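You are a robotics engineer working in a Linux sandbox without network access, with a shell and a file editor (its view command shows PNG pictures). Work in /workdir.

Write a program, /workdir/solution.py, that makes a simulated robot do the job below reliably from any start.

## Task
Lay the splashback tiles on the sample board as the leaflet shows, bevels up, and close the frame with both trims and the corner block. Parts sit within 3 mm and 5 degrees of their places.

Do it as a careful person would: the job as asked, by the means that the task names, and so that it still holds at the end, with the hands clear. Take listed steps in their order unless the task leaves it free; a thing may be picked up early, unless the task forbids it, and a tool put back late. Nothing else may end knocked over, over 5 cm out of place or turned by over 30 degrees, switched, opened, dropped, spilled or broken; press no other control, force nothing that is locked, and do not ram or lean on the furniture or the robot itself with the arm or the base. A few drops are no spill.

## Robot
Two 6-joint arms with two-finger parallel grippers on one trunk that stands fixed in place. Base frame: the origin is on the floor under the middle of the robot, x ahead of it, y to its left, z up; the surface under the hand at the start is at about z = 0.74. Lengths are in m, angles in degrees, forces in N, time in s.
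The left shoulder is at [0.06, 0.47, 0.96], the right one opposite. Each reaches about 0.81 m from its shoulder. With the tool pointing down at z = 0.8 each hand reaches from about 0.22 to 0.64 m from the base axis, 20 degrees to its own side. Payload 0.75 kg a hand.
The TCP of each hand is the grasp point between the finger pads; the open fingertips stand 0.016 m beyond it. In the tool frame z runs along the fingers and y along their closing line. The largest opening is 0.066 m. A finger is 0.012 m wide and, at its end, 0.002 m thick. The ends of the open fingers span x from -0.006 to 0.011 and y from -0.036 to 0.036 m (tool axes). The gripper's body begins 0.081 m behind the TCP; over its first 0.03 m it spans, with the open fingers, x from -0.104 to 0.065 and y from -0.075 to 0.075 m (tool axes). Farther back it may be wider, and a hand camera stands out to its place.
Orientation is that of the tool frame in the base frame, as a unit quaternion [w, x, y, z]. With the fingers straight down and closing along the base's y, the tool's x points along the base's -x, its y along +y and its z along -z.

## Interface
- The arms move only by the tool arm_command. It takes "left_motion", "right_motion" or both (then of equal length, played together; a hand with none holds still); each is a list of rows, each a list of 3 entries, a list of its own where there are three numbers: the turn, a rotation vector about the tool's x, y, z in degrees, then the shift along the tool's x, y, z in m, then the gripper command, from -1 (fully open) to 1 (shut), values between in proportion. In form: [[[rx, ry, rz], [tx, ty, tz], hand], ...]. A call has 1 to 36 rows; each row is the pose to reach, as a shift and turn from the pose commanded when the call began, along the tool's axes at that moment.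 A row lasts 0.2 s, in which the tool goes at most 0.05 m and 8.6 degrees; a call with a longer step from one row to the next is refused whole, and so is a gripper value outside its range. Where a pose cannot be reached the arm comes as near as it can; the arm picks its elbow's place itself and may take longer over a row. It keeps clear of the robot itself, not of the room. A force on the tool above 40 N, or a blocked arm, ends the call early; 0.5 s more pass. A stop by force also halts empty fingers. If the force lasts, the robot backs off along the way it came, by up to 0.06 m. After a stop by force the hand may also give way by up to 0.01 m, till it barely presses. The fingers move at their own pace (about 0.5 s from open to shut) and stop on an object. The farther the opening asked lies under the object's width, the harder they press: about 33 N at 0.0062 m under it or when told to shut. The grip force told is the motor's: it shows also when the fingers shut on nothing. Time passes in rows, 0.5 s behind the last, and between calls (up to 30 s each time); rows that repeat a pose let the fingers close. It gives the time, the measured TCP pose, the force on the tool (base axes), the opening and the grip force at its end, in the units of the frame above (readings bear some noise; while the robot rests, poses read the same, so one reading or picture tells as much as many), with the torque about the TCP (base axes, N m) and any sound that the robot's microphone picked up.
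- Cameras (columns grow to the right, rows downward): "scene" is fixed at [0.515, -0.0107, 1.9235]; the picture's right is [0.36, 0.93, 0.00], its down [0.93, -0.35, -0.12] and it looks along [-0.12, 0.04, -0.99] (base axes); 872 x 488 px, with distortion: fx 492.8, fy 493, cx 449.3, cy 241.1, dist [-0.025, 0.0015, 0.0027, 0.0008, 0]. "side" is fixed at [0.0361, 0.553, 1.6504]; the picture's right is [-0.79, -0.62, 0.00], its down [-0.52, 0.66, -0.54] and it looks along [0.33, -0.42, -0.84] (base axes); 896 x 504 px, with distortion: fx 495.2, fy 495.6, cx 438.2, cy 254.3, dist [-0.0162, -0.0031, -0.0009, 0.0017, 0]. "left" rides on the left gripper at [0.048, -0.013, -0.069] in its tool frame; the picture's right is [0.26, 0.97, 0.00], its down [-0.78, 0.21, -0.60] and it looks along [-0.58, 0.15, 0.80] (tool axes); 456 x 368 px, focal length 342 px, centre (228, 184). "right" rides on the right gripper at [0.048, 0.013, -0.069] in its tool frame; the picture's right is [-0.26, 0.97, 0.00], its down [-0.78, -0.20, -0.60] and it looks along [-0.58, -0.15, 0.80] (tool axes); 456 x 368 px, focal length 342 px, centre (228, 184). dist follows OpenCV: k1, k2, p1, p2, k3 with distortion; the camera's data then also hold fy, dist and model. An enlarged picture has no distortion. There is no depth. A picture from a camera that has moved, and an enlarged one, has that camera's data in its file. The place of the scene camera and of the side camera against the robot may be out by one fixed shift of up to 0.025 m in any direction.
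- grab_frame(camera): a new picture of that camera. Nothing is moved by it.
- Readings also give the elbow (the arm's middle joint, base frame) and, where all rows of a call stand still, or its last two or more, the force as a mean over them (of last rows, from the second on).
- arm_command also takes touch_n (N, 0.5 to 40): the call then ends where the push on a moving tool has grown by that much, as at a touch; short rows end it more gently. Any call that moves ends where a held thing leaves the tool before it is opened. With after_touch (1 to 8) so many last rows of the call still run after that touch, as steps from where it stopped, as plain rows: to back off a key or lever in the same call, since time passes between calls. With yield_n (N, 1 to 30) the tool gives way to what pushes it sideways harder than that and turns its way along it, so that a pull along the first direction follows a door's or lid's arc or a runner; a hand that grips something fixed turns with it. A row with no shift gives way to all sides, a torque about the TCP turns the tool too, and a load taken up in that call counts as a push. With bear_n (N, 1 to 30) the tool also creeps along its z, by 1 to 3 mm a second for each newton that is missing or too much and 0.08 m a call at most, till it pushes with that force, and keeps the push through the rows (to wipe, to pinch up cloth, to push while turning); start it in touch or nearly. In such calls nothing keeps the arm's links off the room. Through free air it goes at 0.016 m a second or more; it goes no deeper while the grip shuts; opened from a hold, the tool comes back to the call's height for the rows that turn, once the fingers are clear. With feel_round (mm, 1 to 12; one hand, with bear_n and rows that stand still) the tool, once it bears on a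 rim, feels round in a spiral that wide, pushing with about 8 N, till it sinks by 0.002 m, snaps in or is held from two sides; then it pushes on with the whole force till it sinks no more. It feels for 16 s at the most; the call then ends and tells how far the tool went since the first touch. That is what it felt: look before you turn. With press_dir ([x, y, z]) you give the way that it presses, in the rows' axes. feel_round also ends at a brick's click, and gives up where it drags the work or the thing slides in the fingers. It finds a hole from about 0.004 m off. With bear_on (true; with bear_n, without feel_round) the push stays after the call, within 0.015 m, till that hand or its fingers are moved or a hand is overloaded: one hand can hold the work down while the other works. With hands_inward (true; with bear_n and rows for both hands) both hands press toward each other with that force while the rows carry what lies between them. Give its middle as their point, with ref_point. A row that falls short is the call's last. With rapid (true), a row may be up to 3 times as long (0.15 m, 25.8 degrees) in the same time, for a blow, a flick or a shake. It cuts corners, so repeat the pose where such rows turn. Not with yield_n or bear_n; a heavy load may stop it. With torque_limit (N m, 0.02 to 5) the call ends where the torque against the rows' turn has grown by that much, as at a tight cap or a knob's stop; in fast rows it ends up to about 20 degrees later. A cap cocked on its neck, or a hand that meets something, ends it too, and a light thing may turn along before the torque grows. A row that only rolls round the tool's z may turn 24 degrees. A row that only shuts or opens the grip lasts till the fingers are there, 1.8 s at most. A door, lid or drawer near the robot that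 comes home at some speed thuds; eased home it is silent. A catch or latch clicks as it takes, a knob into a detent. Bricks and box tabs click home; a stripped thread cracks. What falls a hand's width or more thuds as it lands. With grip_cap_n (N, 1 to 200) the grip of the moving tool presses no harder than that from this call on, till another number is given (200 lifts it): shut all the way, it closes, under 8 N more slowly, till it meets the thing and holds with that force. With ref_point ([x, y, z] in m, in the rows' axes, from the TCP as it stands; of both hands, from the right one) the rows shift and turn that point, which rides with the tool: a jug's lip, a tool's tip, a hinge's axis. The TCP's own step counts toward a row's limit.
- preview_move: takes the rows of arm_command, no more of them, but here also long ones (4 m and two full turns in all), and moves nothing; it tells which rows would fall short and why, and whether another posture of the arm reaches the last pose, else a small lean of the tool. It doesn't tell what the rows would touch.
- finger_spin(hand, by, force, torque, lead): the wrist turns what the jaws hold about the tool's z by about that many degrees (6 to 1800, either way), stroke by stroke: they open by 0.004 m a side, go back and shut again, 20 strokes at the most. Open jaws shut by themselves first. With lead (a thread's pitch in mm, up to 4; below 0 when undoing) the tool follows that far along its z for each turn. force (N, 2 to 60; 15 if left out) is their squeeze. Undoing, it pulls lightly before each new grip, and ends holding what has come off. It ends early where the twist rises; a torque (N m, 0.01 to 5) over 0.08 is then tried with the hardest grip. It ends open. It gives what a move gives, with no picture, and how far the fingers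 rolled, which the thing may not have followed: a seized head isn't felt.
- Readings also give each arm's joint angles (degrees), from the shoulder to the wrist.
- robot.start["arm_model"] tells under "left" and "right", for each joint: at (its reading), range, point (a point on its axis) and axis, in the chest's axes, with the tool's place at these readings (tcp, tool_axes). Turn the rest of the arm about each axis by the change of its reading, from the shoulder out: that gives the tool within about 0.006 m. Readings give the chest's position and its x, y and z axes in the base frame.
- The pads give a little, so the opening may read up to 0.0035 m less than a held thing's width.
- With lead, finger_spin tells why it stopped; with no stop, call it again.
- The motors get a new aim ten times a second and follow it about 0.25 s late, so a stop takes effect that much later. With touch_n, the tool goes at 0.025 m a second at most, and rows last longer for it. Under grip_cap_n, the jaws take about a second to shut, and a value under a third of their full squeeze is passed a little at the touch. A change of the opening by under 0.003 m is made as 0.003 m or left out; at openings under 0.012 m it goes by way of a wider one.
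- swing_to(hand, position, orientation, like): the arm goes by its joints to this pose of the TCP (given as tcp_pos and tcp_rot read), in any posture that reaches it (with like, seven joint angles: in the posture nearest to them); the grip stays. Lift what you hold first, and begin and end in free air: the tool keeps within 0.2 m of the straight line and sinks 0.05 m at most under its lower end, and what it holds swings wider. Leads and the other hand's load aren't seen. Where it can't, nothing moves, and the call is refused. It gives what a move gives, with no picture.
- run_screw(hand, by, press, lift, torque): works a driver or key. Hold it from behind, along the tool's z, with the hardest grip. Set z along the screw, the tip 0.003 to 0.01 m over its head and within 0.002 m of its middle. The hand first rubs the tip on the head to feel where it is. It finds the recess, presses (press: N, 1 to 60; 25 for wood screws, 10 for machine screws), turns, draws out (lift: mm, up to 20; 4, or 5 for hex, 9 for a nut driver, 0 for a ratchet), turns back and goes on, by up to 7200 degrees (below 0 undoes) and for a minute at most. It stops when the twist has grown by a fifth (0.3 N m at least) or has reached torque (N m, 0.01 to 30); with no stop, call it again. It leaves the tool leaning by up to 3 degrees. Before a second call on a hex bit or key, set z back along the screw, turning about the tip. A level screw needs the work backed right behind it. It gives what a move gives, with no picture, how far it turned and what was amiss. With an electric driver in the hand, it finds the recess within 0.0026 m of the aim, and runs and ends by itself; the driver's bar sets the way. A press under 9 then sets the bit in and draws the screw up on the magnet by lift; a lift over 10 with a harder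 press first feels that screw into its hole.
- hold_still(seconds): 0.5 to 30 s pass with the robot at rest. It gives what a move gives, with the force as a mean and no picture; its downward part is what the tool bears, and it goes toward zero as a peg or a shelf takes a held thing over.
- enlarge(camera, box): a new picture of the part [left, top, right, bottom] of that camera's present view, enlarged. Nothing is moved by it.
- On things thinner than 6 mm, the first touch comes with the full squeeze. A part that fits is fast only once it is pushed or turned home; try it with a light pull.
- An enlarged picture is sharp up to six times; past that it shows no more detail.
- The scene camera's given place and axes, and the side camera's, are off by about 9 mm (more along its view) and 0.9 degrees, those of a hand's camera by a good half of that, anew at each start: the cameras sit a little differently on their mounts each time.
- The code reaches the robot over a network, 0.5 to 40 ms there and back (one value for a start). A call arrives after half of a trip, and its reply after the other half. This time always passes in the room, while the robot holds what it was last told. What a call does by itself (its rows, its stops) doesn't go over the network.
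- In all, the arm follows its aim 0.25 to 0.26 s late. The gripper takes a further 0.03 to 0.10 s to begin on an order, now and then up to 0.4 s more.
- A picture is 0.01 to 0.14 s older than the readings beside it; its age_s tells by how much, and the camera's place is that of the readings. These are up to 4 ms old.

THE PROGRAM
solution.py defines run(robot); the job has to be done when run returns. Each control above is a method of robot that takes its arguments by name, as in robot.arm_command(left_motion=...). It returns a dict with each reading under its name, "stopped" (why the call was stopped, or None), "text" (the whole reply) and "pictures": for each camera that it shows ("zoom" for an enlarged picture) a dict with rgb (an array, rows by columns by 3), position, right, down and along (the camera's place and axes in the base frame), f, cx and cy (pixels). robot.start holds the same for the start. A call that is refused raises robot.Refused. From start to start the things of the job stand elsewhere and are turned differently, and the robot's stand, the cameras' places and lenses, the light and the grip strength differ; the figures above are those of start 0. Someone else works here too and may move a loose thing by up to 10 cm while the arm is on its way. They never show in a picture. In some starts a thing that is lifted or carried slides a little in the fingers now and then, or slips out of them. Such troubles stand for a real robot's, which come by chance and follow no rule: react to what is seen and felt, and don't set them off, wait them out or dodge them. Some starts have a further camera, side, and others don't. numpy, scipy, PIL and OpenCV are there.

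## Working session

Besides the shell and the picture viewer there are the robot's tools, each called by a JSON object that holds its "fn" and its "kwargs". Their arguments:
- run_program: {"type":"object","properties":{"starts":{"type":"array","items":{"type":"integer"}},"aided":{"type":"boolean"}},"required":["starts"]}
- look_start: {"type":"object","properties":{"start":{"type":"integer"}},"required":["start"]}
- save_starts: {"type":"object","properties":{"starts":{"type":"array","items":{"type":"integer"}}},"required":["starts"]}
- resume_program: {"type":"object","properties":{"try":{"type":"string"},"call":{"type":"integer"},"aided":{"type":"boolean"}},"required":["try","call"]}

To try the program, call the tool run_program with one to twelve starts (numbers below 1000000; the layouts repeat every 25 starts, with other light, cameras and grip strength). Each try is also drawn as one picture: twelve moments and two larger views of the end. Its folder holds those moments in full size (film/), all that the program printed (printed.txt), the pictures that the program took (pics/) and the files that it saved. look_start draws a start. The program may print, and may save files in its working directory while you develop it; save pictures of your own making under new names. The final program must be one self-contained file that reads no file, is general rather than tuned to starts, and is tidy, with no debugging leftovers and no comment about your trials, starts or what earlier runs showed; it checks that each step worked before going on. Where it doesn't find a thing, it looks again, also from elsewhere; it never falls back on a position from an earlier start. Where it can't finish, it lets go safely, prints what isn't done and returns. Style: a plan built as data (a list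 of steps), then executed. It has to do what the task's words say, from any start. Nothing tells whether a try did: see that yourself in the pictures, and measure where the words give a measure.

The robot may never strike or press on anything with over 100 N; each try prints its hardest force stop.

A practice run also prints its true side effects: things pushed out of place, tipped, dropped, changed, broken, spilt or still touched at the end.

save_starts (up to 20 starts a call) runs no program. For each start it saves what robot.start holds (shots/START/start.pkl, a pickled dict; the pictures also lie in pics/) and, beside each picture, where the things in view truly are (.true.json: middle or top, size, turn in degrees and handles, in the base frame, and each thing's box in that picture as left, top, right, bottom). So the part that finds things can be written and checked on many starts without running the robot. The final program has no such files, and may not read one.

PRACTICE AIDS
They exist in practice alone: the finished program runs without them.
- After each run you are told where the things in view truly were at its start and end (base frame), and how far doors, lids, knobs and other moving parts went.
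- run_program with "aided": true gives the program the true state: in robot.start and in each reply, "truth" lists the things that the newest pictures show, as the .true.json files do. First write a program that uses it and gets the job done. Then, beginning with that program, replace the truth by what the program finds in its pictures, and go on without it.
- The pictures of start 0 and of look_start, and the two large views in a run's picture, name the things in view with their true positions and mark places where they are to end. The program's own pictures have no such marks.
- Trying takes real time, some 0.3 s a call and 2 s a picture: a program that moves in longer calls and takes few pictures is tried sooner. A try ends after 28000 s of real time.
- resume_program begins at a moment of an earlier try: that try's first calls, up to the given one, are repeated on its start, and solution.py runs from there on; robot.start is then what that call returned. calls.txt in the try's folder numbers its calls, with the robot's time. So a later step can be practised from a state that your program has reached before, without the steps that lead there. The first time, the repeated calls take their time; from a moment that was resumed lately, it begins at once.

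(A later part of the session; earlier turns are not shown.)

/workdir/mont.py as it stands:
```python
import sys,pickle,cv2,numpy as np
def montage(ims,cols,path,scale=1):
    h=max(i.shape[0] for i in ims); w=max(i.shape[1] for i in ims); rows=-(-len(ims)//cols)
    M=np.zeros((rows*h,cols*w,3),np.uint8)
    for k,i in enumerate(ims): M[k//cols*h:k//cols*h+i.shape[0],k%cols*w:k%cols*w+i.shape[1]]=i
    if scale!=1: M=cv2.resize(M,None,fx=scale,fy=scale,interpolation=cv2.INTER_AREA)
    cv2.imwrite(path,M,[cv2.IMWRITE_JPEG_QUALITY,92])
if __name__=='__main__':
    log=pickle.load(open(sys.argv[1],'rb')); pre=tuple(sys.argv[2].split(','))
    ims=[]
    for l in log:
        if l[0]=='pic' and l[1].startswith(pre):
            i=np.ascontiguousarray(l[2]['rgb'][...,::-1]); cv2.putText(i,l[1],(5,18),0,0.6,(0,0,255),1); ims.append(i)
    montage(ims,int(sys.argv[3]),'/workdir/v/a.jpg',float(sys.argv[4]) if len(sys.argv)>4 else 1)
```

```bash
cd /workdir && ls -la . src runs && wc -l src/*.py *.py
```

```text
.:
total 112
drwxr-xr-x  8 agent agent 4096 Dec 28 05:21 .
drwxr-xr-x 22 root  root  4096 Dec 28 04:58 ..
-rw-r--r--  1 agent agent 1701 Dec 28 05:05 dev_board0.py
-rw-r--r--  1 agent agent 1145 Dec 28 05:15 devlib.py
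-rw-r--r--  1 agent agent 1034 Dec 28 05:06 e1.py
-rw-r--r--  1 agent agent 1396 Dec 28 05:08 e2.py
-rw-r--r--  1 agent agent 2619 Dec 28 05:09 e3.py
-rw-r--r--  1 agent agent 4230 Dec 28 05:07 lib0.py
-rw-r--r--  1 agent agent  839 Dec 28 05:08 mont.py
drwxr-xr-x  2 agent agent 4096 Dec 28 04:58 pics
drwxr-xr-x  9 agent agent 4096 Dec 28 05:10 runs
drwxr-xr-x 27 agent agent 4096 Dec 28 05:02 shots
-rw-r--r--  1 agent agent 6849 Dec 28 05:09 solution.py
drwxr-xr-x  2 agent agent 4096 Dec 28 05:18 src
drwxr-xr-x  3 agent agent 4096 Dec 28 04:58 start0
-rw-r--r--  1 agent agent 2046 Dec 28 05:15 t1.py
-rw-r--r--  1 agent agent 2915 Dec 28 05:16 t2.py
-rw-r--r--  1 agent agent 2093 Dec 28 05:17 t3.py
-rw-r--r--  1 agent agent 1610 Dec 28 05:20 t4.py
-rw-r--r--  1 agent agent 5501 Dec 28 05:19 t5.py
-rw-r--r--  1 agent agent 1944 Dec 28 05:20 t6.py
-rw-r--r--  1 agent agent 2008 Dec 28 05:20 t7.py
-rw-r--r--  1 agent agent  691 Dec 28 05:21 t8.py
drwxr-xr-x  2 agent agent 4096 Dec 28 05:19 v

runs:
total 36
drwxr-xr-x 9 agent agent 4096 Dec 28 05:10 .
drwxr-xr-x 8 agent agent 4096 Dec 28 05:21 ..
drwxr-xr-x 4 agent agent 4096 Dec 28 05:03 003_start1
drwxr-xr-x 4 agent agent 4096 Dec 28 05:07 004_start8
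drwxr-xr-x 4 agent agent 4096 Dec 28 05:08 005_start8
drwxr-xr-x 4 agent agent 4096 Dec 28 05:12 006_start12
drwxr-xr-x 4 agent agent 4096 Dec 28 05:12 006_start22
drwxr-xr-x 4 agent agent 4096 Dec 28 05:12 006_start3
drwxr-xr-x 4 agent agent 4096 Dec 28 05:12 006_start8

src:
total 44
drwxr-xr-x 2 agent agent  4096 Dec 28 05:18 .
drwxr-xr-x 8 agent agent  4096 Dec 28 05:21 ..
-rw-r--r-- 1 agent agent  2235 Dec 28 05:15 a_base.py
-rw-r--r-- 1 agent agent  5443 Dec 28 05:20 b_shapes.py
-rw-r--r-- 1 agent agent 11203 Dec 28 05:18 c_fit.py
-rw-r--r-- 1 agent agent  3594 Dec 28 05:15 d_find.py
-rw-r--r-- 1 agent agent  3937 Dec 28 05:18 e_fingers.py
-rw-r--r-- 1 agent agent  1886 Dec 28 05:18 f_kin.py
   92 src/a_base.py
  130 src/b_shapes.py
  213 src/c_fit.py
   68 src/d_find.py
   75 src/e_fingers.py
   40 src/f_kin.py
   26 dev_board0.py
   21 devlib.py
   18 e1.py
   21 e2.py
   38 e3.py
   71 lib0.py
   14 mont.py
  109 solution.py
   28 t1.py
   41 t2.py
   32 t3.py
   22 t4.py
   68 t5.py
   27 t6.py
   28 t7.py
   12 t8.py
 1194 total
```

```bash
cd /workdir && cat src/a_base.py src/b_shapes.py src/c_fit.py
```

```text
"""Lays the splashback sample: four rows of tiles, then the corner block and both trims."""
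import itertools
from dataclasses import dataclass

import cv2
import numpy as np
from scipy.spatial.transform import Rotation

MM = 1e-3
DEG = np.pi / 180
TABLE_Z = 0.74
UP = np.array([0.0, 0.0, 1.0])


# ---------------------------------------------------------------- geometry

def turn(vector):
    return cv2.Rodrigues(np.asarray(vector, float))[0]


def turn_vector(rotation):
    return Rotation.from_matrix(rotation).as_rotvec()


def rot_x(a):
    c, s = np.cos(a), np.sin(a)
    return np.array([[1, 0, 0], [0, c, -s], [0, s, c]])


def rot_y(a):
    c, s = np.cos(a), np.sin(a)
    return np.array([[c, 0, s], [0, 1, 0], [-s, 0, c]])


def rot_z(a):
    c, s = np.cos(a), np.sin(a)
    return np.array([[c, -s, 0], [s, c, 0], [0, 0, 1]])


def frame(rotation=None, place=(0, 0, 0)):
    pose = np.eye(4)
    if rotation is not None:
        pose[:3, :3] = rotation
    pose[:3, 3] = place
    return pose


def flat(x, y, z, yaw=0.0):
    return frame(rot_z(yaw), (x, y, z))


def inverse(pose):
    return frame(pose[:3, :3].T, -pose[:3, :3].T @ pose[:3, 3])


def apply(pose, points):
    return np.asarray(points) @ pose[:3, :3].T + pose[:3, 3]


def shifted(pose, shift):
    return frame(pose[:3, :3], pose[:3, 3] + shift)


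def nudged(pose, step):
    """The pose moved by step: a shift, then a turn about its own origin, both in outer axes."""
    return frame(turn(step[3:]) @ pose[:3, :3], pose[:3, 3] + step[:3])


def difference(pose, origin):
    """The step that nudges origin to pose."""
    return np.r_[pose[:3, 3] - origin[:3, 3], turn_vector(pose[:3, :3] @ origin[:3, :3].T)]


def yaw_of(pose):
    return np.arctan2(pose[1, 0], pose[0, 0])


def wrap(angle, period=2 * np.pi):
    return (angle + period / 2) % period - period / 2


def unit(vector):
    return vector / (np.linalg.norm(vector, axis=-1, keepdims=True) + 1e-12)


def heading(angle):
    return np.array([np.cos(angle), np.sin(angle), 0.0])


def spread(shift, height, tilt, yaw):
    """Standard deviations of a step, from millimetres and degrees."""
    return np.array([shift * MM, shift * MM, height * MM, tilt * DEG, tilt * DEG, yaw * DEG])


# ---------------------------------------------------------------- the things of the job

# Tints as log(red / green), log(green / blue) under white light.
TINTS = {"wood": (0.20, 0.36), "neutral": (0.0, -0.02), "green": (-0.75, 0.30),
         "blue": (-0.28, -0.22), "oak": (0.42, 0.45), "brass": (0.22, 0.95)}


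class Prism:
    """An upright convex solid whose top edge may be bevelled; stations line its sides."""

    def __init__(self, corners, bottom, top, tint, bevel=(0.0, 0.0), pitch=3 * MM):
        corners = np.asarray(corners, float)
        sides = np.roll(corners, -1, 0) - corners
        width, drop = bevel
        self.corners, self.bottom, self.top, self.tint = corners, bottom, top, tint
        normals, offsets = [UP, -UP], [top, -bottom]
        points, along, outward = [], [], []
        for corner, side in zip(corners, sides):
            length = np.linalg.norm(side)
            tangent = np.r_[side / length, 0.0]
            out = np.cross(tangent, UP)
            start = np.r_[corner, 0.0]
            normals.append(out)
            offsets.append(out @ start)
            if width:
                slope = unit(out * drop + UP * width)
                normals.append(slope)
                offsets.append(slope @ (start + UP * (top - drop)))
            margin = min(length / 2, max(width, 1.5 * MM))
            for t in np.linspace(margin, length - margin, 1 + int((length - 2 * margin) / pitch)):
                foot = start + tangent * t
                crease = foot - out * width + UP * top if width else np.full(3, np.nan)
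                points.append([foot + UP * bottom, foot + UP * (top - drop), crease])
                along.append(tangent)
                outward.append(out)
        self.normals, self.offsets = np.array(normals), np.array(offsets)
        self.points, self.along, self.outward = map(np.array, (points, along, outward))
        self.middle = np.r_[corners.mean(0), (bottom + top) / 2]
        self.radius = np.linalg.norm(np.r_[corners[0], top] - self.middle)

    def depth(self, points):
        """How far each point lies inside; negative outside."""
        return (self.offsets - points @ self.normals.T).min(-1)


def rectangle(x, y, length, width):
    return np.array([(-1, -1), (1, -1), (1, 1), (-1, 1)]) * (length / 2, width / 2) + (x, y)


def circle(x, y, radius, sides=8):
    angles = (np.arange(sides) + 0.5) * 2 * np.pi / sides
    return np.c_[np.cos(angles), np.sin(angles)] * radius / np.cos(np.pi / sides) + (x, y)


@dataclass(eq=False)
class Shape:
    """A thing's solids in its own frame: origin under its middle, x along its length."""
    solids: list
    size: tuple
    holes: tuple = ()

    @property
    def period(self):
        return np.pi if self.size[0] > 1.5 * self.size[1] else np.pi / 2


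def tile_shape(length, tint):
    size = (length, TILE_WIDTH, TILE_HEIGHT)
    return Shape([Prism(rectangle(0, 0, *size[:2]), 0, TILE_HEIGHT, tint, BEVEL)], size)


def trim_shape(length, tint, holes):
    solids = [Prism(rectangle(0, 0, length, TRIM_WIDTH), 0, TRIM_HEIGHT, tint)]
    solids += [Prism(circle(x, 0, HOLE_RADIUS), TRIM_HEIGHT, TRIM_HEIGHT + 0.05 * MM, "hole")
               for x in holes]
    return Shape(solids, (length, TRIM_WIDTH, TRIM_HEIGHT), holes)


def board_shape():
    """Origin: on the table under the inner corner of the two fixed trims; x away, y left."""
    w, top = TRIM_WIDTH, SLAB + 13.1 * MM

    def box(near, far, right, left):
        return np.array([(near, right), (far, right), (far, left), (near, left)]) * MM

    solids = [Prism(box(-216.9, 15.9, -315.5, 15.9), 0, SLAB, "blue"),
              Prism(box(0.2, 15.8, -313.4, 15.8), SLAB, top, "oak"),
              Prism(box(-214.6, -0.8, 0.2, 15.8), SLAB, top, "oak")]
    solids += [Prism(circle(x, y, PIN_RADIUS), SLAB, SLAB + PIN_HEIGHT, "brass", PIN_TIP)
               for x, y in PINS]
    solids += [Prism(circle(x, y, SCREW_RADIUS), top, top + 0.5 * MM, "neutral") for x, y in SCREWS]
    return Shape(solids, (DEPTH + 2 * w, SPAN + 2 * w, top))


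TILE_LENGTH, TILE_WIDTH, TILE_HEIGHT = 98.6 * MM, 49.15 * MM, 9.5 * MM
BEVEL = (6 * MM, 2.3 * MM)
TRIM_WIDTH, TRIM_HEIGHT, HOLE_RADIUS = 16 * MM, 13.4 * MM, 3.5 * MM
DEPTH, SPAN, SLAB = 199 * MM, 297.8 * MM, 11.6 * MM
PIN_RADIUS, PIN_HEIGHT, PIN_TIP = 2.9 * MM, 12 * MM, (1.3 * MM, 1.5 * MM)
LONG_HOLE, SHORT_HOLE = 110 * MM, 70 * MM
SCREW_RADIUS = 4 * MM
NEAR_LINE, RIGHT_LINE = -DEPTH - TRIM_WIDTH / 2, -SPAN - TRIM_WIDTH / 2
PINS = [(NEAR_LINE, RIGHT_LINE)] + [(NEAR_LINE, -SPAN / 2 + s * LONG_HOLE) for s in (-1, 1)] \
    + [(-DEPTH / 2 + s * SHORT_HOLE, RIGHT_LINE) for s in (-1, 1)]
SCREWS = np.array([(8, 8), (8, -148.9), (8, -297.8), (-199, 8)]) * MM
SHAPES = {"black tile": tile_shape(TILE_LENGTH, "neutral"),
          "grey tile": tile_shape(TILE_LENGTH, "neutral"),
          "green tile": tile_shape(TILE_LENGTH, "green"),
          "half tile": tile_shape(TILE_WIDTH, "neutral"),
          "long trim": trim_shape(296.5 * MM, "oak", (-LONG_HOLE, LONG_HOLE)),
          "short trim": trim_shape(197.4 * MM, "oak", (-SHORT_HOLE, SHORT_HOLE)),
          "corner block": trim_shape(TRIM_WIDTH, "brass", (0.0,)),
          "board": board_shape()}


@dataclass(eq=False)
class Thing:
    kind: str
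    pose: np.ndarray
    laid: bool = False

    @property
    def shape(self):
        return SHAPES[self.kind]

    @property
    def place(self):
        return self.pose[:3, 3]


# ---------------------------------------------------------------- fitting models to pictures

class View:
    """An undistorted picture; masks are convex pixel outlines of whatever hides the work."""

    def __init__(self, picture):
        self.rgb = picture["rgb"].astype(np.float32)
        self.f, self.centre = picture["f"], np.array([picture["cx"], picture["cy"]]) - 0.5
        axes = np.array([picture[name] for name in ("right", "down", "along")], float).T
        self.given = frame(Rotation.from_matrix(axes).as_matrix(), picture["position"])
        self.clear = np.ones(self.rgb.shape[:2], np.uint8)

    def project(self, camera, points):
        local = (points - camera[:3, 3]) @ camera[:3, :3]
        return self.centre + self.f * local[..., :2] / np.maximum(local[..., 2:], 1e-3)

    def rays(self, camera, pixels):
        local = np.c_[(pixels - self.centre) / self.f, np.ones(len(pixels))]
        return unit(local @ camera[:3, :3].T)

    def hide(self, camera, points):
        outline = cv2.convexHull(np.clip(self.project(camera, points), -2e4, 2e4).astype(np.int32))
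        cv2.fillConvexPoly(self.clear, outline, 0)

    def sample(self, pixels, image=None):
        """Values of the image at pixels (rows by columns by 2); zero outside it."""
        image = self.rgb if image is None else image
        return cv2.remap(image, pixels.astype(np.float32), None, cv2.INTER_LINEAR)

    def shows(self, pixels):
        if pixels.size == 0:
            return np.zeros(pixels.shape[:-1], bool)
        pixels = np.nan_to_num(pixels, nan=-9.0)
        return self.sample(pixels.reshape(-1, 1, 2), self.clear).reshape(pixels.shape[:-1]) > 0


def tint_of(rgb):
    logs = np.log(rgb + 6.0)
    return logs[..., :2] - logs[..., 1:]


def cast(eye, rays, things, inset=0.0):
    """Distance to the first solid along each ray, and that solid's tint."""
    distance = np.full(len(rays), np.inf)
    tints = np.tile(TINTS["wood"], (len(rays), 1))
    for thing in things:
        origin = (eye - thing.place) @ thing.pose[:3, :3]
        local = rays @ thing.pose[:3, :3]
        for solid in thing.shape.solids:
            if solid.tint == "hole":
                continue
            to_middle = solid.middle - origin
            near = np.flatnonzero(to_middle @ to_middle - (local @ to_middle) ** 2 < solid.radius ** 2)
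            rate = local[near] @ solid.normals.T
            at = (solid.offsets - inset - solid.normals @ origin) / np.where(rate == 0, 1e-12, rate)
            enter = np.where(rate < 0, at, -np.inf).max(1)
            leave = np.where(rate >= 0, at, np.inf).min(1)
            hit = (enter < leave) & (enter > 0) & (enter < distance[near])
            distance[near[hit]] = enter[hit]
            tints[near[hit]] = TINTS[solid.tint]
    return distance, tints


@dataclass
class Edges:
    """Model points, each with the pixel and the normal of the picture edge found for it."""
    view: View
    owner: np.ndarray
    local: np.ndarray
    pixel: np.ndarray
    normal: np.ndarray
    weight: np.ndarray


def find_edges(view, camera, things, reach):
    """Seeks every visible side of the things within reach pixels of where it is expected.

    A side shows up to three parallel lines (foot, shoulder, top of the bevel), which are sought
    together, and only where the tint changes across them as the model says it should.
    """
    solids = [(i, thing, solid) for i, thing in enumerate(things) for solid in thing.shape.solids]
    owner = np.concatenate([np.full(len(s.points), i) for i, _, s in solids])
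    local = np.concatenate([s.points for _, _, s in solids])
    points = np.concatenate([apply(t.pose, s.points) for _, t, s in solids])
    along = np.concatenate([s.along @ t.pose[:3, :3].T for _, t, s in solids])
    inside = np.concatenate([np.tile(TINTS.get(s.tint, (np.nan, np.nan)), (len(s.points), 1))
                             for _, _, s in solids])
    eye = camera[:3, 3]
    pixels = view.project(camera, points)
    keep = view.shows(pixels[:, 1]) & ((points[:, 1] - eye) @ camera[:3, 2] > 0.03)
    owner, local, points, along, inside, pixels = (
        a[keep] for a in (owner, local, points, along, inside, pixels))
    rays = np.nan_to_num(points - eye).reshape(-1, 3)
    first, _ = cast(eye, unit(rays), things, 0.3 * MM)
    seen = (first > np.linalg.norm(rays, axis=1)).reshape(-1, 3) & ~np.isnan(points[..., 0])
    keep = seen[:, 1]
    owner, local, points, along, inside, pixels, seen = (
        a[keep] for a in (owner, local, points, along, inside, pixels, seen))
    pixel = pixels[:, 1]
    if len(pixel) == 0:
        return Edges(view, owner, local[:, 1], pixel, pixel, np.zeros(0))
    tangent = unit(view.project(camera, points[:, 1] + along * MM) - pixel)
    normal = np.c_[-tangent[:, 1], tangent[:, 0]]
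    lines = np.where(seen, np.nan_to_num(((pixels - pixel[:, None]) * normal[:, None]).sum(-1)), 0)
    seen &= np.abs(lines) < 30
    lines = np.where(seen, lines, 0)
    outer = np.maximum(lines[:, 0], 0) + 2.5
    _, outside = cast(eye, view.rays(camera, pixel + normal * outer[:, None]), things)

    pad = int(np.abs(lines).max()) + 6
    steps = np.arange(-reach - pad, reach + pad + 0.1, 0.5)
    track = pixel[:, None] + normal[:, None] * steps[None, :, None]
    profile = sum(view.sample(track + t * tangent[:, None]) for t in (-1.5, -0.5, 0.5, 1.5)) / 4
    free = view.sample(track, view.clear.astype(np.float32))
    slope = np.zeros(track.shape[:2], np.float32)
    slope[:, 2:-2] = np.linalg.norm(profile[:, 4:] - profile[:, :-4], axis=-1)
    slope = cv2.GaussianBlur(slope, (5, 1), 1.0) / (profile.mean((1, 2))[:, None] + 30)
    strength = np.sqrt(slope + 0.02) - np.sqrt(0.02)
    shifts = np.arange(-reach, reach + 0.1, 0.5)
    rows = np.tile(np.arange(len(pixel))[:, None], (1, len(shifts)))

    def at(image, offset):
        return view.sample(np.dstack([(shifts + offset[:, None] - steps[0]) * 2, rows]), image)

    score = sum(at(strength, lines[:, k]) * seen[:, k:k + 1] for k in range(3))
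    within, beyond = at(profile, np.full(len(pixel), -2.0)), at(profile, outer)
    step = np.nan_to_num(outside - inside)
    size = np.linalg.norm(step, axis=1)[:, None]
    change = tint_of(beyond) - tint_of(within)
    share = (change * step[:, None]).sum(-1) / (size ** 2 + 1e-9)
    agreement = np.where(size > 0.1, np.clip((share - 0.15) / 0.4, 0, 1), 0.5)
    darker = np.log((beyond.sum(-1) + 20) / (within.sum(-1) + 20))
    agreement = np.where(np.isnan(inside[:, :1]), np.clip(darker / 0.4, 0, 1), agreement)
    score *= agreement * (at(free, np.full(len(pixel), -3.0)) > 0.99) * (at(free, outer + 1) > 0.99)
    best = np.argmax(score * np.exp(-0.5 * (shifts / reach) ** 2), 1)
    index = np.arange(len(best))
    left, peak, right = (score[index, np.clip(best + k, 0, len(shifts) - 1)] for k in (-1, 0, 1))
    fine = 0.5 * (left - right) / np.minimum(left - 2 * peak + right, -1e-6)
    shift = shifts[best] + 0.5 * np.clip(fine, -1, 1)
    weight = np.clip((peak - 0.08) / 0.3, 0, 1) * (best > 0) * (best < len(shifts) - 1)
    return Edges(view, owner, local[:, 1], pixel + normal * shift[:, None], normal, weight)


@dataclass
class Fit:
    camera: np.ndarray
    covariance: np.ndarray
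    stations: dict
    matched: dict

    def share(self, thing):
        """The part of the thing's visible outline that lies on edges of the picture."""
        return self.matched[thing] / max(self.stations[thing], 1)

    def confirms(self, thing, least=12):
        return self.matched[thing] >= least and self.share(thing) > 0.6


def fit(views, camera, covariance, things, doubts, reaches=(8, 4, 2)):
    """Adjusts the camera, and the things that have a doubt (see spread), to the views' edges."""
    free = [thing for thing in things if thing in doubts]
    priors = [camera] + [thing.pose for thing in free]
    information = np.diag(np.concatenate([np.zeros(6)] + [doubts[t] ** -2.0 for t in free]))
    information[:6, :6] = np.linalg.inv(covariance)
    column = np.array([6 + 6 * free.index(t) if t in free else -1 for t in things])
    for reach in reaches:
        found = [find_edges(view, camera, things, reach) for view in views]
        for scale in (reach, reach / 2, reach / 3, reach / 3):
            now = [camera] + [thing.pose for thing in free]
            matrix = information.copy()
            pull = -information @ np.concatenate([difference(a, b) for a, b in zip(now, priors)])
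            poses = np.array([thing.pose for thing in things])
            stations, matched = np.zeros(len(things)), np.zeros(len(things))
            for edges in found:
                view, owner = edges.view, edges.owner
                arm = np.einsum("nij,nj->ni", poses[owner, :3, :3], edges.local)
                points = arm + poses[owner, :3, 3]
                seen = (points - camera[:3, 3]) @ camera[:3, :3]
                miss = ((view.project(camera, points) - edges.pixel) * edges.normal).sum(1)
                rate = np.c_[edges.normal, -(edges.normal * seen[:, :2]).sum(1) / seen[:, 2]]
                rate = rate * view.f / seen[:, 2:] @ camera[:3, :3].T
                jacobian = np.zeros((len(miss), len(pull)))
                jacobian[:, :6] = -np.c_[rate, np.cross(points - camera[:3, 3], rate)]
                moving = np.flatnonzero(column[owner] >= 0)
                jacobian[moving[:, None], column[owner[moving], None] + np.arange(6)] = \
                    np.c_[rate, np.cross(arm, rate)][moving]
                weight = edges.weight / (1 + (miss / scale) ** 2) ** 2 / max(scale, 1.0) ** 2
                matrix += jacobian.T @ (jacobian * weight[:, None])
                pull -= jacobian.T @ (weight * miss)
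                stations += np.bincount(owner, minlength=len(things))
                matched += np.bincount(owner, (edges.weight > 0.15) & (np.abs(miss) < 1.2), len(things))
            step = np.linalg.solve(matrix, pull).reshape(-1, 6)
            camera = nudged(camera, step[0])
            for thing, own in zip(free, step[1:]):
                thing.pose = nudged(thing.pose, own)
    return Fit(camera, np.linalg.inv(matrix)[:6, :6], dict(zip(things, stations)), dict(zip(things, matched)))


def align_roughly(view, camera, things, step=5, margin=14):
    """The camera, turned so that the tints of the model lie best on those of the picture."""
    height, width = (n // step for n in view.clear.shape)
    columns, rows = (np.arange(-margin, n + margin) * step + (step - 1) / 2 for n in (width, height))
    pixels = np.dstack(np.meshgrid(columns, rows))
    _, tints = cast(camera[:3, 3], view.rays(camera, pixels.reshape(-1, 2)), things)
    model = cv2.GaussianBlur(np.float32(tints.reshape(pixels.shape)), (0, 0), 1.0)
    inner = pixels[margin:-margin, margin:-margin]
    seen = tint_of(view.sample(inner, cv2.blur(view.rgb, (step, step))))
    score = cv2.matchTemplate(model, seen, cv2.TM_CCOEFF_NORMED, mask=np.float32(view.shows(inner)))
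    row, column = np.unravel_index(np.argmax(np.nan_to_num(score, nan=-1, posinf=-1, neginf=-1)), score.shape)
    right, down = (np.array([column, row]) - margin) * step / view.f * 0.9
    return camera @ frame(turn([-down, right, 0]))
```

```bash
cd /workdir && cat src/d_find.py src/e_fingers.py src/f_kin.py devlib.py lib0.py
```

```text
# ---------------------------------------------------------------- finding things on the table

CELL = 2 * MM


class TableMap:
    """The views laid flat on the table: rows run along x, columns along y."""

    def __init__(self, views, camera, low, high):
        self.low = np.array(low, float)
        xs, ys = (np.arange(a, b, CELL / 2) + CELL / 4 for a, b in zip(low, high))
        xs, ys = xs[:len(xs) // 2 * 2], ys[:len(ys) // 2 * 2]
        grid = np.dstack(np.meshgrid(xs, ys, indexing="ij") + (np.full((len(xs), len(ys)), TABLE_Z + 9 * MM),))
        rgb, known = np.zeros(grid.shape, np.float32), np.zeros(grid.shape[:2], np.float32)
        for view in sorted(views, key=lambda v: v.f):
            pixels = view.project(camera, grid)
            covered = view.sample(pixels, view.clear.astype(np.float32)) > 0.999
            rgb[covered], known[covered] = view.sample(pixels)[covered], 1
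        self.rgb, known = (cv2.resize(a, None, fx=0.5, fy=0.5, interpolation=cv2.INTER_AREA) for a in (rgb, known))
        self.known = known > 0.99
        self.tint = tint_of(self.rgb)
        warm = self.known & (self.tint.sum(-1) > np.percentile(self.tint.sum(-1)[self.known], 50)) \
            & (self.tint[..., 0] > 0)
        self.tint += np.float32(TINTS["wood"]) - np.median(self.tint[warm], 0)

    def point(self, cell):
        return self.low + (np.array(cell) + 0.5) * CELL

    def cells(self, points):
        return (np.asarray(points)[..., :2] - self.low) / CELL - 0.5

    def likeness(self, tint):
        """1 where the map has this tint, 0 where it is wood or unknown."""
        red, yellow = np.moveaxis(self.tint - np.float32(TINTS["wood"]), -1, 0)
        value = {"neutral": np.minimum(-(red + yellow) / 0.3, (red + 0.42) / 0.1),
                 "green": np.minimum((-red - 0.25) / 0.15, (yellow + 0.45) / 0.1),
                 "blue": np.minimum(-red / 0.3, (-yellow - 0.35) / 0.15),
                 "oak": (red - 0.3 * yellow) / 0.14,
                 "brass": (yellow - 1.5 * np.maximum(red, 0)) / 0.3}[tint]
        return np.clip(value, 0, 1) * self.known

    def search(self, tint, size, yaws, allowed=None, count=1):
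        """The best places (score, x, y, yaw) of a rectangle of this tint, set off from around it."""
        likeness = self.likeness(tint).astype(np.float32)
        half = int(np.hypot(*size[:2]) / 2 / CELL) + 6
        offsets = np.dstack(np.mgrid[-half:half + 1, -half:half + 1]) * CELL
        best, best_yaw = np.full(likeness.shape, -1.0, np.float32), np.zeros(likeness.shape)
        for yaw in yaws:
            out = (np.abs(offsets @ rot_z(yaw)[:2, :2]) - np.array(size[:2]) / 2).max(-1)
            core, ring = out < -1 * MM, (out > 2 * MM) & (out < 8 * MM)
            score = cv2.filter2D(likeness, -1, np.float32(core / core.sum() - ring / ring.sum()),
                                 borderType=cv2.BORDER_REPLICATE)
            best_yaw[score > best] = yaw
            best = np.maximum(best, score)
        if allowed is not None:
            best[~allowed] = -1
        places = []
        for _ in range(count):
            cell = np.unravel_index(np.argmax(best), best.shape)
            places.append((float(best[cell]), *self.point(cell), best_yaw[cell]))
            self.paint(best, flat(*places[-1][1:3], 0, best_yaw[cell]), np.add(size[:2], size[1] * 0.8), -1)
        return places

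    def paint(self, image, pose, size, value):
        corners = apply(pose, np.c_[rectangle(0, 0, *size[:2]), np.zeros(4)])
        cv2.fillConvexPoly(image, np.int32(np.round(self.cells(corners)[:, ::-1])), value)


# ---------------------------------------------------------------- the fingers in their camera

TIP = np.array([1.9, 0, 15.7]) * MM
# Outline of a finger as its camera sees it, as (x, y beyond its pad, z) in the tool frame.
FINGER_OUTLINE = np.array([(14.9, 19.7, -25), (6.8, 1.7, 15.7), (6.8, 0, 15.7),
                           (-3.1, 0, 15.7), (-17.7, 4.1, -25)]) * MM
FINGER_ROOT = np.array([(x, y, -58) for x in (-30, 34) for y in (1, 32)]) * MM


def finger(points, sign, width):
    return (points + (0, width / 2, 0)) * (1, sign, 1)


def outline_stations(width):
    """Points along both fingers' outlines, their directions, and the side that faces outward."""
    points, along, signs = [], [], []
    for sign in (-1, 1):
        corners = finger(FINGER_OUTLINE, sign, width)
        for k, count in ((0, 14), (2, 10), (3, 14)):
            shares = np.linspace(0.12, 0.88, count)[:, None]
            points.append(corners[k] + shares * (corners[k + 1] - corners[k]))
            along.append(np.tile(unit(corners[k + 1] - corners[k]), (count, 1)))
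            signs.append(np.full(count, sign))
    return np.concatenate(points), np.concatenate(along), np.concatenate(signs)


def outline_profile(view, mount, width, steps):
    """Brightness across the fingers' outlines, from inside to outside."""
    points, along, signs = outline_stations(width)
    pixels = view.project(mount, points)
    tangent = unit(view.project(mount, points + along * MM) - pixels)
    normal = np.c_[-tangent[:, 1], tangent[:, 0]] * signs[:, None]
    track = pixels[:, None] + normal[:, None] * steps[None, :, None]
    brightness = sum(view.sample(track + t * tangent[:, None]) for t in (-1, 0, 1)).mean(-1) / 3
    return points, pixels, normal, brightness, view.shows(track).all(1)


def fit_mount(shots, nominal):
    """The camera's pose in the tool frame, from (view, opening) pairs, and the share that fits."""
    def contrast(mount):
        profiles = [outline_profile(view, mount, width, np.array([-5.0, 5.0])) for view, width in shots]
        return sum(np.clip(np.log((b[shown, 1] + 10) / (b[shown, 0] + 10)), -1, 1).sum()
                   for _, _, _, b, shown in profiles)

    offsets = itertools.product(np.arange(-12, 13, 2) * MM, np.arange(-12, 13, 2) * MM, (-8 * MM, 0, 8 * MM))
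    mount = max((shifted(nominal, nominal[:3, :3] @ offset) for offset in offsets), key=contrast)
    information = np.diag(spread(5, 5, 0.5, 0.5) ** -2.0)
    for reach in (12, 8, 4, 3, 3):
        steps = np.arange(-reach - 1, reach + 1.1, 0.25)
        matrix, pull, fits = information.copy(), -information @ difference(mount, nominal), []
        for view, width in shots:
            points, pixels, normal, brightness, shown = outline_profile(view, mount, width, steps)
            rise = cv2.GaussianBlur(brightness[:, 8:] - brightness[:, :-8], (7, 1), 1.5)
            dark = brightness[:, :1] + 15
            found = steps[4:-4][np.argmax(rise / (brightness[:, :-8] + 60), 1)]
            clear = shown & (rise.max(1) > 0.4 * dark[:, 0])
            jacobian = np.array([((view.project(nudged(mount, step), points) - pixels) * normal).sum(1) / 1e-5
                                 for step in np.eye(6) * 1e-5]).T
            weight = clear / (1 + (found / (reach / 2)) ** 2) ** 2
            matrix += jacobian.T @ (jacobian * weight[:, None])
            pull += jacobian.T @ (weight * found)
            fits.append(clear & (np.abs(found) < 1.2))
        mount = nudged(mount, np.linalg.solve(matrix, pull))
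    return mount, np.mean(fits)


def hide_fingers(view, mount, width):
    margins = np.array(list(itertools.product((-1, 1), repeat=3))) * 0.7 * MM
    back = FINGER_OUTLINE[3:] + ((0, 2 * MM, 0), (0, 15 * MM, 0))
    for sign in (-1, 1):
        hull = finger(np.vstack([FINGER_OUTLINE, back, FINGER_ROOT]), sign, width)
        points = (hull[:, None] + margins).reshape(-1, 3)
        view.hide(mount, points)


# ---------------------------------------------------------------- arm kinematics

UPPER_ARM, FOREARM, WRIST_TO_TCP = 0.30585, 0.3, 0.19973
TOOL_IN_WRIST = np.array([[0, 0, 1.0], [0, 1, 0], [-1, 0, 0]])
SHOULDERS = {"left": np.array([0.06, 0.47, 0.96]), "right": np.array([0.06, -0.47, 0.96])}


def chain(side, q):
    """Elbow, wrist and tool pose. Joints: azimuth, shoulder, elbow, roll, pitch, roll; zero is straight ahead."""
    rotation = rot_z(q[0]) @ rot_y(q[1])
    elbow = SHOULDERS[side] + rotation[:, 0] * UPPER_ARM
    rotation = rotation @ rot_y(q[2])
    wrist = elbow + rotation[:, 0] * FOREARM
    rotation = rotation @ rot_x(q[3]) @ rot_y(q[4]) @ rot_x(q[5])
    return elbow, wrist, frame(rotation @ TOOL_IN_WRIST, wrist + rotation[:, 0] * WRIST_TO_TCP)


def forward(side, q):
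    return chain(side, q)[2]


def joints_for(side, pose):
    """Elbow-up joint angles; beyond reach the elbow comes out as zero."""
    wrist = pose[:3, 3] - WRIST_TO_TCP * pose[:3, 2] - SHOULDERS[side]
    bend = np.arccos(np.clip((wrist @ wrist - UPPER_ARM ** 2 - FOREARM ** 2) / (2 * UPPER_ARM * FOREARM), -1, 1))
    lift = -np.arctan2(wrist[2], np.hypot(*wrist[:2])) \
        - np.arctan2(FOREARM * np.sin(bend), UPPER_ARM + FOREARM * np.cos(bend))
    azimuth = np.arctan2(wrist[1], wrist[0])
    m = (rot_z(azimuth) @ rot_y(lift + bend)).T @ pose[:3, :3] @ TOOL_IN_WRIST.T
    return np.array([azimuth, lift, bend, np.arctan2(m[1, 0], -m[2, 0]),
                     np.arccos(np.clip(m[0, 0], -1, 1)), np.arctan2(m[0, 1], m[0, 2])])


def camera_mount(side):
    """Where the hand's camera is said to sit in the tool frame."""
    s = 1 if side == "right" else -1
    axes = np.array([(-0.256 * s, 0.9667, 0), (-0.7757, -0.2054 * s, -0.5967), (-0.5768, -0.1527 * s, 0.8024)])
    return frame(Rotation.from_matrix(axes.T).as_matrix(), (47.8 * MM, 12.7 * MM * s, -69.7 * MM))
import glob,pickle,json,os
for _f in sorted(glob.glob('/workdir/src/*.py')): exec(compile(open(_f).read(),_f,'exec'))
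np.set_printoptions(precision=2,suppress=True,linewidth=170)
from mont import montage
def overlay(view,camera,things,reach=3,scale=1):
    im=np.ascontiguousarray(view.rgb[...,::-1]).astype(np.uint8)
    im[view.clear==0]=im[view.clear==0]//2+np.uint8([60,0,60])
    im=cv2.resize(im,None,fx=scale,fy=scale,interpolation=cv2.INTER_CUBIC)
    e=find_edges(view,camera,things,reach)
    if len(e.owner)==0: return im
    poses=np.array([t.pose for t in things]); P=np.einsum('nij,nj->ni',poses[e.owner,:3,:3],e.local)+poses[e.owner,:3,3]
    px=view.project(camera,P); miss=((px-e.pixel)*e.normal).sum(1)
    for p,m,w in zip(px,miss,e.weight):
        c=(0,255,0) if (w>0.15 and abs(m)<1.2) else (0,0,255)
        cv2.circle(im,tuple(np.int32(np.round(((p+0.5)*scale-0.5)*16)).tolist()),14,c,-1,cv2.LINE_AA,4)
    return im
def truth(s):
    th={}
    for f in glob.glob(f'/workdir/shots/{s%25}/pics/*.true.json'):
        for t in json.load(open(f))['things']: th[(t['name'],tuple(t['centre']))]=t
    return list(th.values())
import numpy as np, cv2, pickle, time
from scipy.spatial.transform import Rotation as Rot
def rv(v): return Rot.from_rotvec(v).as_matrix()
def lg(R): return Rot.from_matrix(R).as_rotvec()
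def T(R,p):
    M=np.eye(4); M[:3,:3]=R; M[:3,3]=p; return M
def qR(q): return Rot.from_quat([q[1],q[2],q[3],q[0]]).as_matrix()
def Rq(R):
    q=Rot.from_matrix(R).as_quat(); return [float(q[3]),float(q[0]),float(q[1]),float(q[2])]
DOWN=np.diag([-1.,1,-1])
def tool(p,yaw=0,tilt=0,taz=0):
    """yaw about z from DOWN; tilt: fingers point outward along azimuth taz"""
    a=np.radians(taz)
    return T(rv(np.radians(tilt)*np.array([np.sin(a),-np.cos(a),0]))@rv([0,0,np.radians(yaw)])@DOWN,p)
class Arm:
    def __init__(s,robot,side,log):
        s.r=robot; s.side=side; s.log=log; s.last=robot.start; s.cmd=s.pose(); s.grip=-1
    def pose(s): return T(qR(s.last[s.side+'_tcp_rot']),s.last[s.side+'_tcp_pos'])
    def rows(s,poses,grip=None,**kw):
        if grip is not None: s.grip=grip
        for i in range(0,len(poses),36):
            ch=poses[i:i+36]; I=np.linalg.inv(s.cmd); rows=[]
            for P in ch:
                D=I@P; rows.append([np.degrees(lg(D[:3,:3])).tolist(),D[:3,3].tolist(),float(s.grip)])
            s.last=s.r.arm_command(**{s.side+'_motion':rows},**kw); s.cmd=ch[-1].copy()
            s.log.append(('move',s.side,s.cmd.copy(),{k:v for k,v in s.last.items() if k!='pictures'}))
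            if s.last['stopped']: print('STOP',s.last['stopped']); break
        return s.last
    def line(s,P,step=0.04,ang=7,hold=0,A=None):
        A=s.cmd if A is None else A; w=lg(A[:3,:3].T@P[:3,:3]); d=P[:3,3]-A[:3,3]
        n=max(1,int(np.ceil(max(np.linalg.norm(d)/step,np.degrees(np.linalg.norm(w))/ang))))
        return [T(A[:3,:3]@rv(w*k/n),A[:3,3]+d*k/n) for k in range(1,n+1)]+[P]*hold
    def go(s,P,step=0.04,ang=7,hold=0,grip=None,**kw): return s.rows(s.line(P,step,ang,hold),grip,**kw)
    def swing(s,P,like=None):
        kw={} if like is None else dict(like=like)
        s.last=s.r.swing_to(hand=s.side,position=P[:3,3].tolist(),orientation=Rq(P[:3,:3]),**kw); s.cmd=P.copy()
        s.log.append(('swing',s.side,s.cmd.copy(),{k:v for k,v in s.last.items() if k!='pictures'}))
        return s.last
    def err(s):
        P=s.pose(); return np.round((P[:3,3]-s.cmd[:3,3])*1000,1),np.round(np.degrees(lg(P[:3,:3]@s.cmd[:3,:3].T)),2)
    def show(s,tag=''):
        print(tag,s.last['clock'],*s.err(),s.last[s.side+'_contact_force'],s.last[s.side+'_joint angles'],s.last[s.side+'_gripper_width'])
def proj(c,P):
    d=np.asarray(P)-c['position']; z=d@c['along']; x=(d@c['right'])/z; y=(d@c['down'])/z
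    if 'dist' in c:
        k1,k2,p1,p2,k3=c['dist']; r2=x*x+y*y; k=1+k1*r2+k2*r2*r2
        x,y=x*k+2*p1*x*y+p2*(r2+2*x*x), y*k+p1*(r2+2*y*y)+2*p2*x*y
    return np.stack([c['cx']+c['f']*x,c['cy']+c.get('fy',c['f'])*y],-1)
def zoom(robot,cam,c,pts):
    uv=proj(c,np.array(pts)); lo=uv.min(0); hi=uv.max(0); h,w=c['rgb'].shape[:2]
    box=[int(max(0,lo[0])),int(max(0,lo[1])),int(min(w,hi[0])),int(min(h,hi[1]))]
    return robot.enlarge(camera=cam,box=box)['pictures']['zoom']
def boxpts(c,r): return [np.array(c)+np.array([a*r[0],b*r[1],d*r[2]]) for a in(-1,1) for b in(-1,1) for d in(-1,1)]
UP=np.hypot(0.3,0.05955); FORE=0.3; HAND=0.1997; BEND=np.arctan2(0.05955,0.3)
def Rx(a): return rv([a,0,0])
def Ry(a): return rv([0,a,0])
def Rz(a): return rv([0,0,a])
TOOLM=np.array([[0,0,1.],[0,1,0],[-1,0,0]])  # tool axes in last link (x along fingers)
def shoulder(side): return np.array([0.06,0.47 if side=='left' else -0.47,0.96])
def fk(side,q):
    """q: azimuth, upper-arm elevation (down positive), elbow bend, roll, pitch, roll"""
    R=Rz(q[0])@Ry(q[1]); p=shoulder(side)+R[:,0]*UP
    R=R@Ry(q[2]); p=p+R[:,0]*FORE
    R=R@Rx(q[3])@Ry(q[4])@Rx(q[5])
    return T(R@TOOLM,p+R[:,0]*HAND)
def ik(side,P):
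    w=P[:3,3]-HAND*P[:3,2]-shoulder(side); r=np.hypot(w[0],w[1]); d=np.linalg.norm(w)
    c=(d*d-UP*UP-FORE*FORE)/(2*UP*FORE); e=np.arccos(np.clip(c,-1,1))
    s=-np.arctan2(w[2],r)-np.arctan2(FORE*np.sin(e),UP+FORE*np.cos(e)); a=np.arctan2(w[1],w[0])
    M=(Rz(a)@Ry(s+e)).T@P[:3,:3]@TOOLM.T
    return np.array([a,s,e,np.arctan2(M[1,0],-M[2,0]),np.arccos(M[0,0]),np.arctan2(M[0,1],M[0,2])])
```

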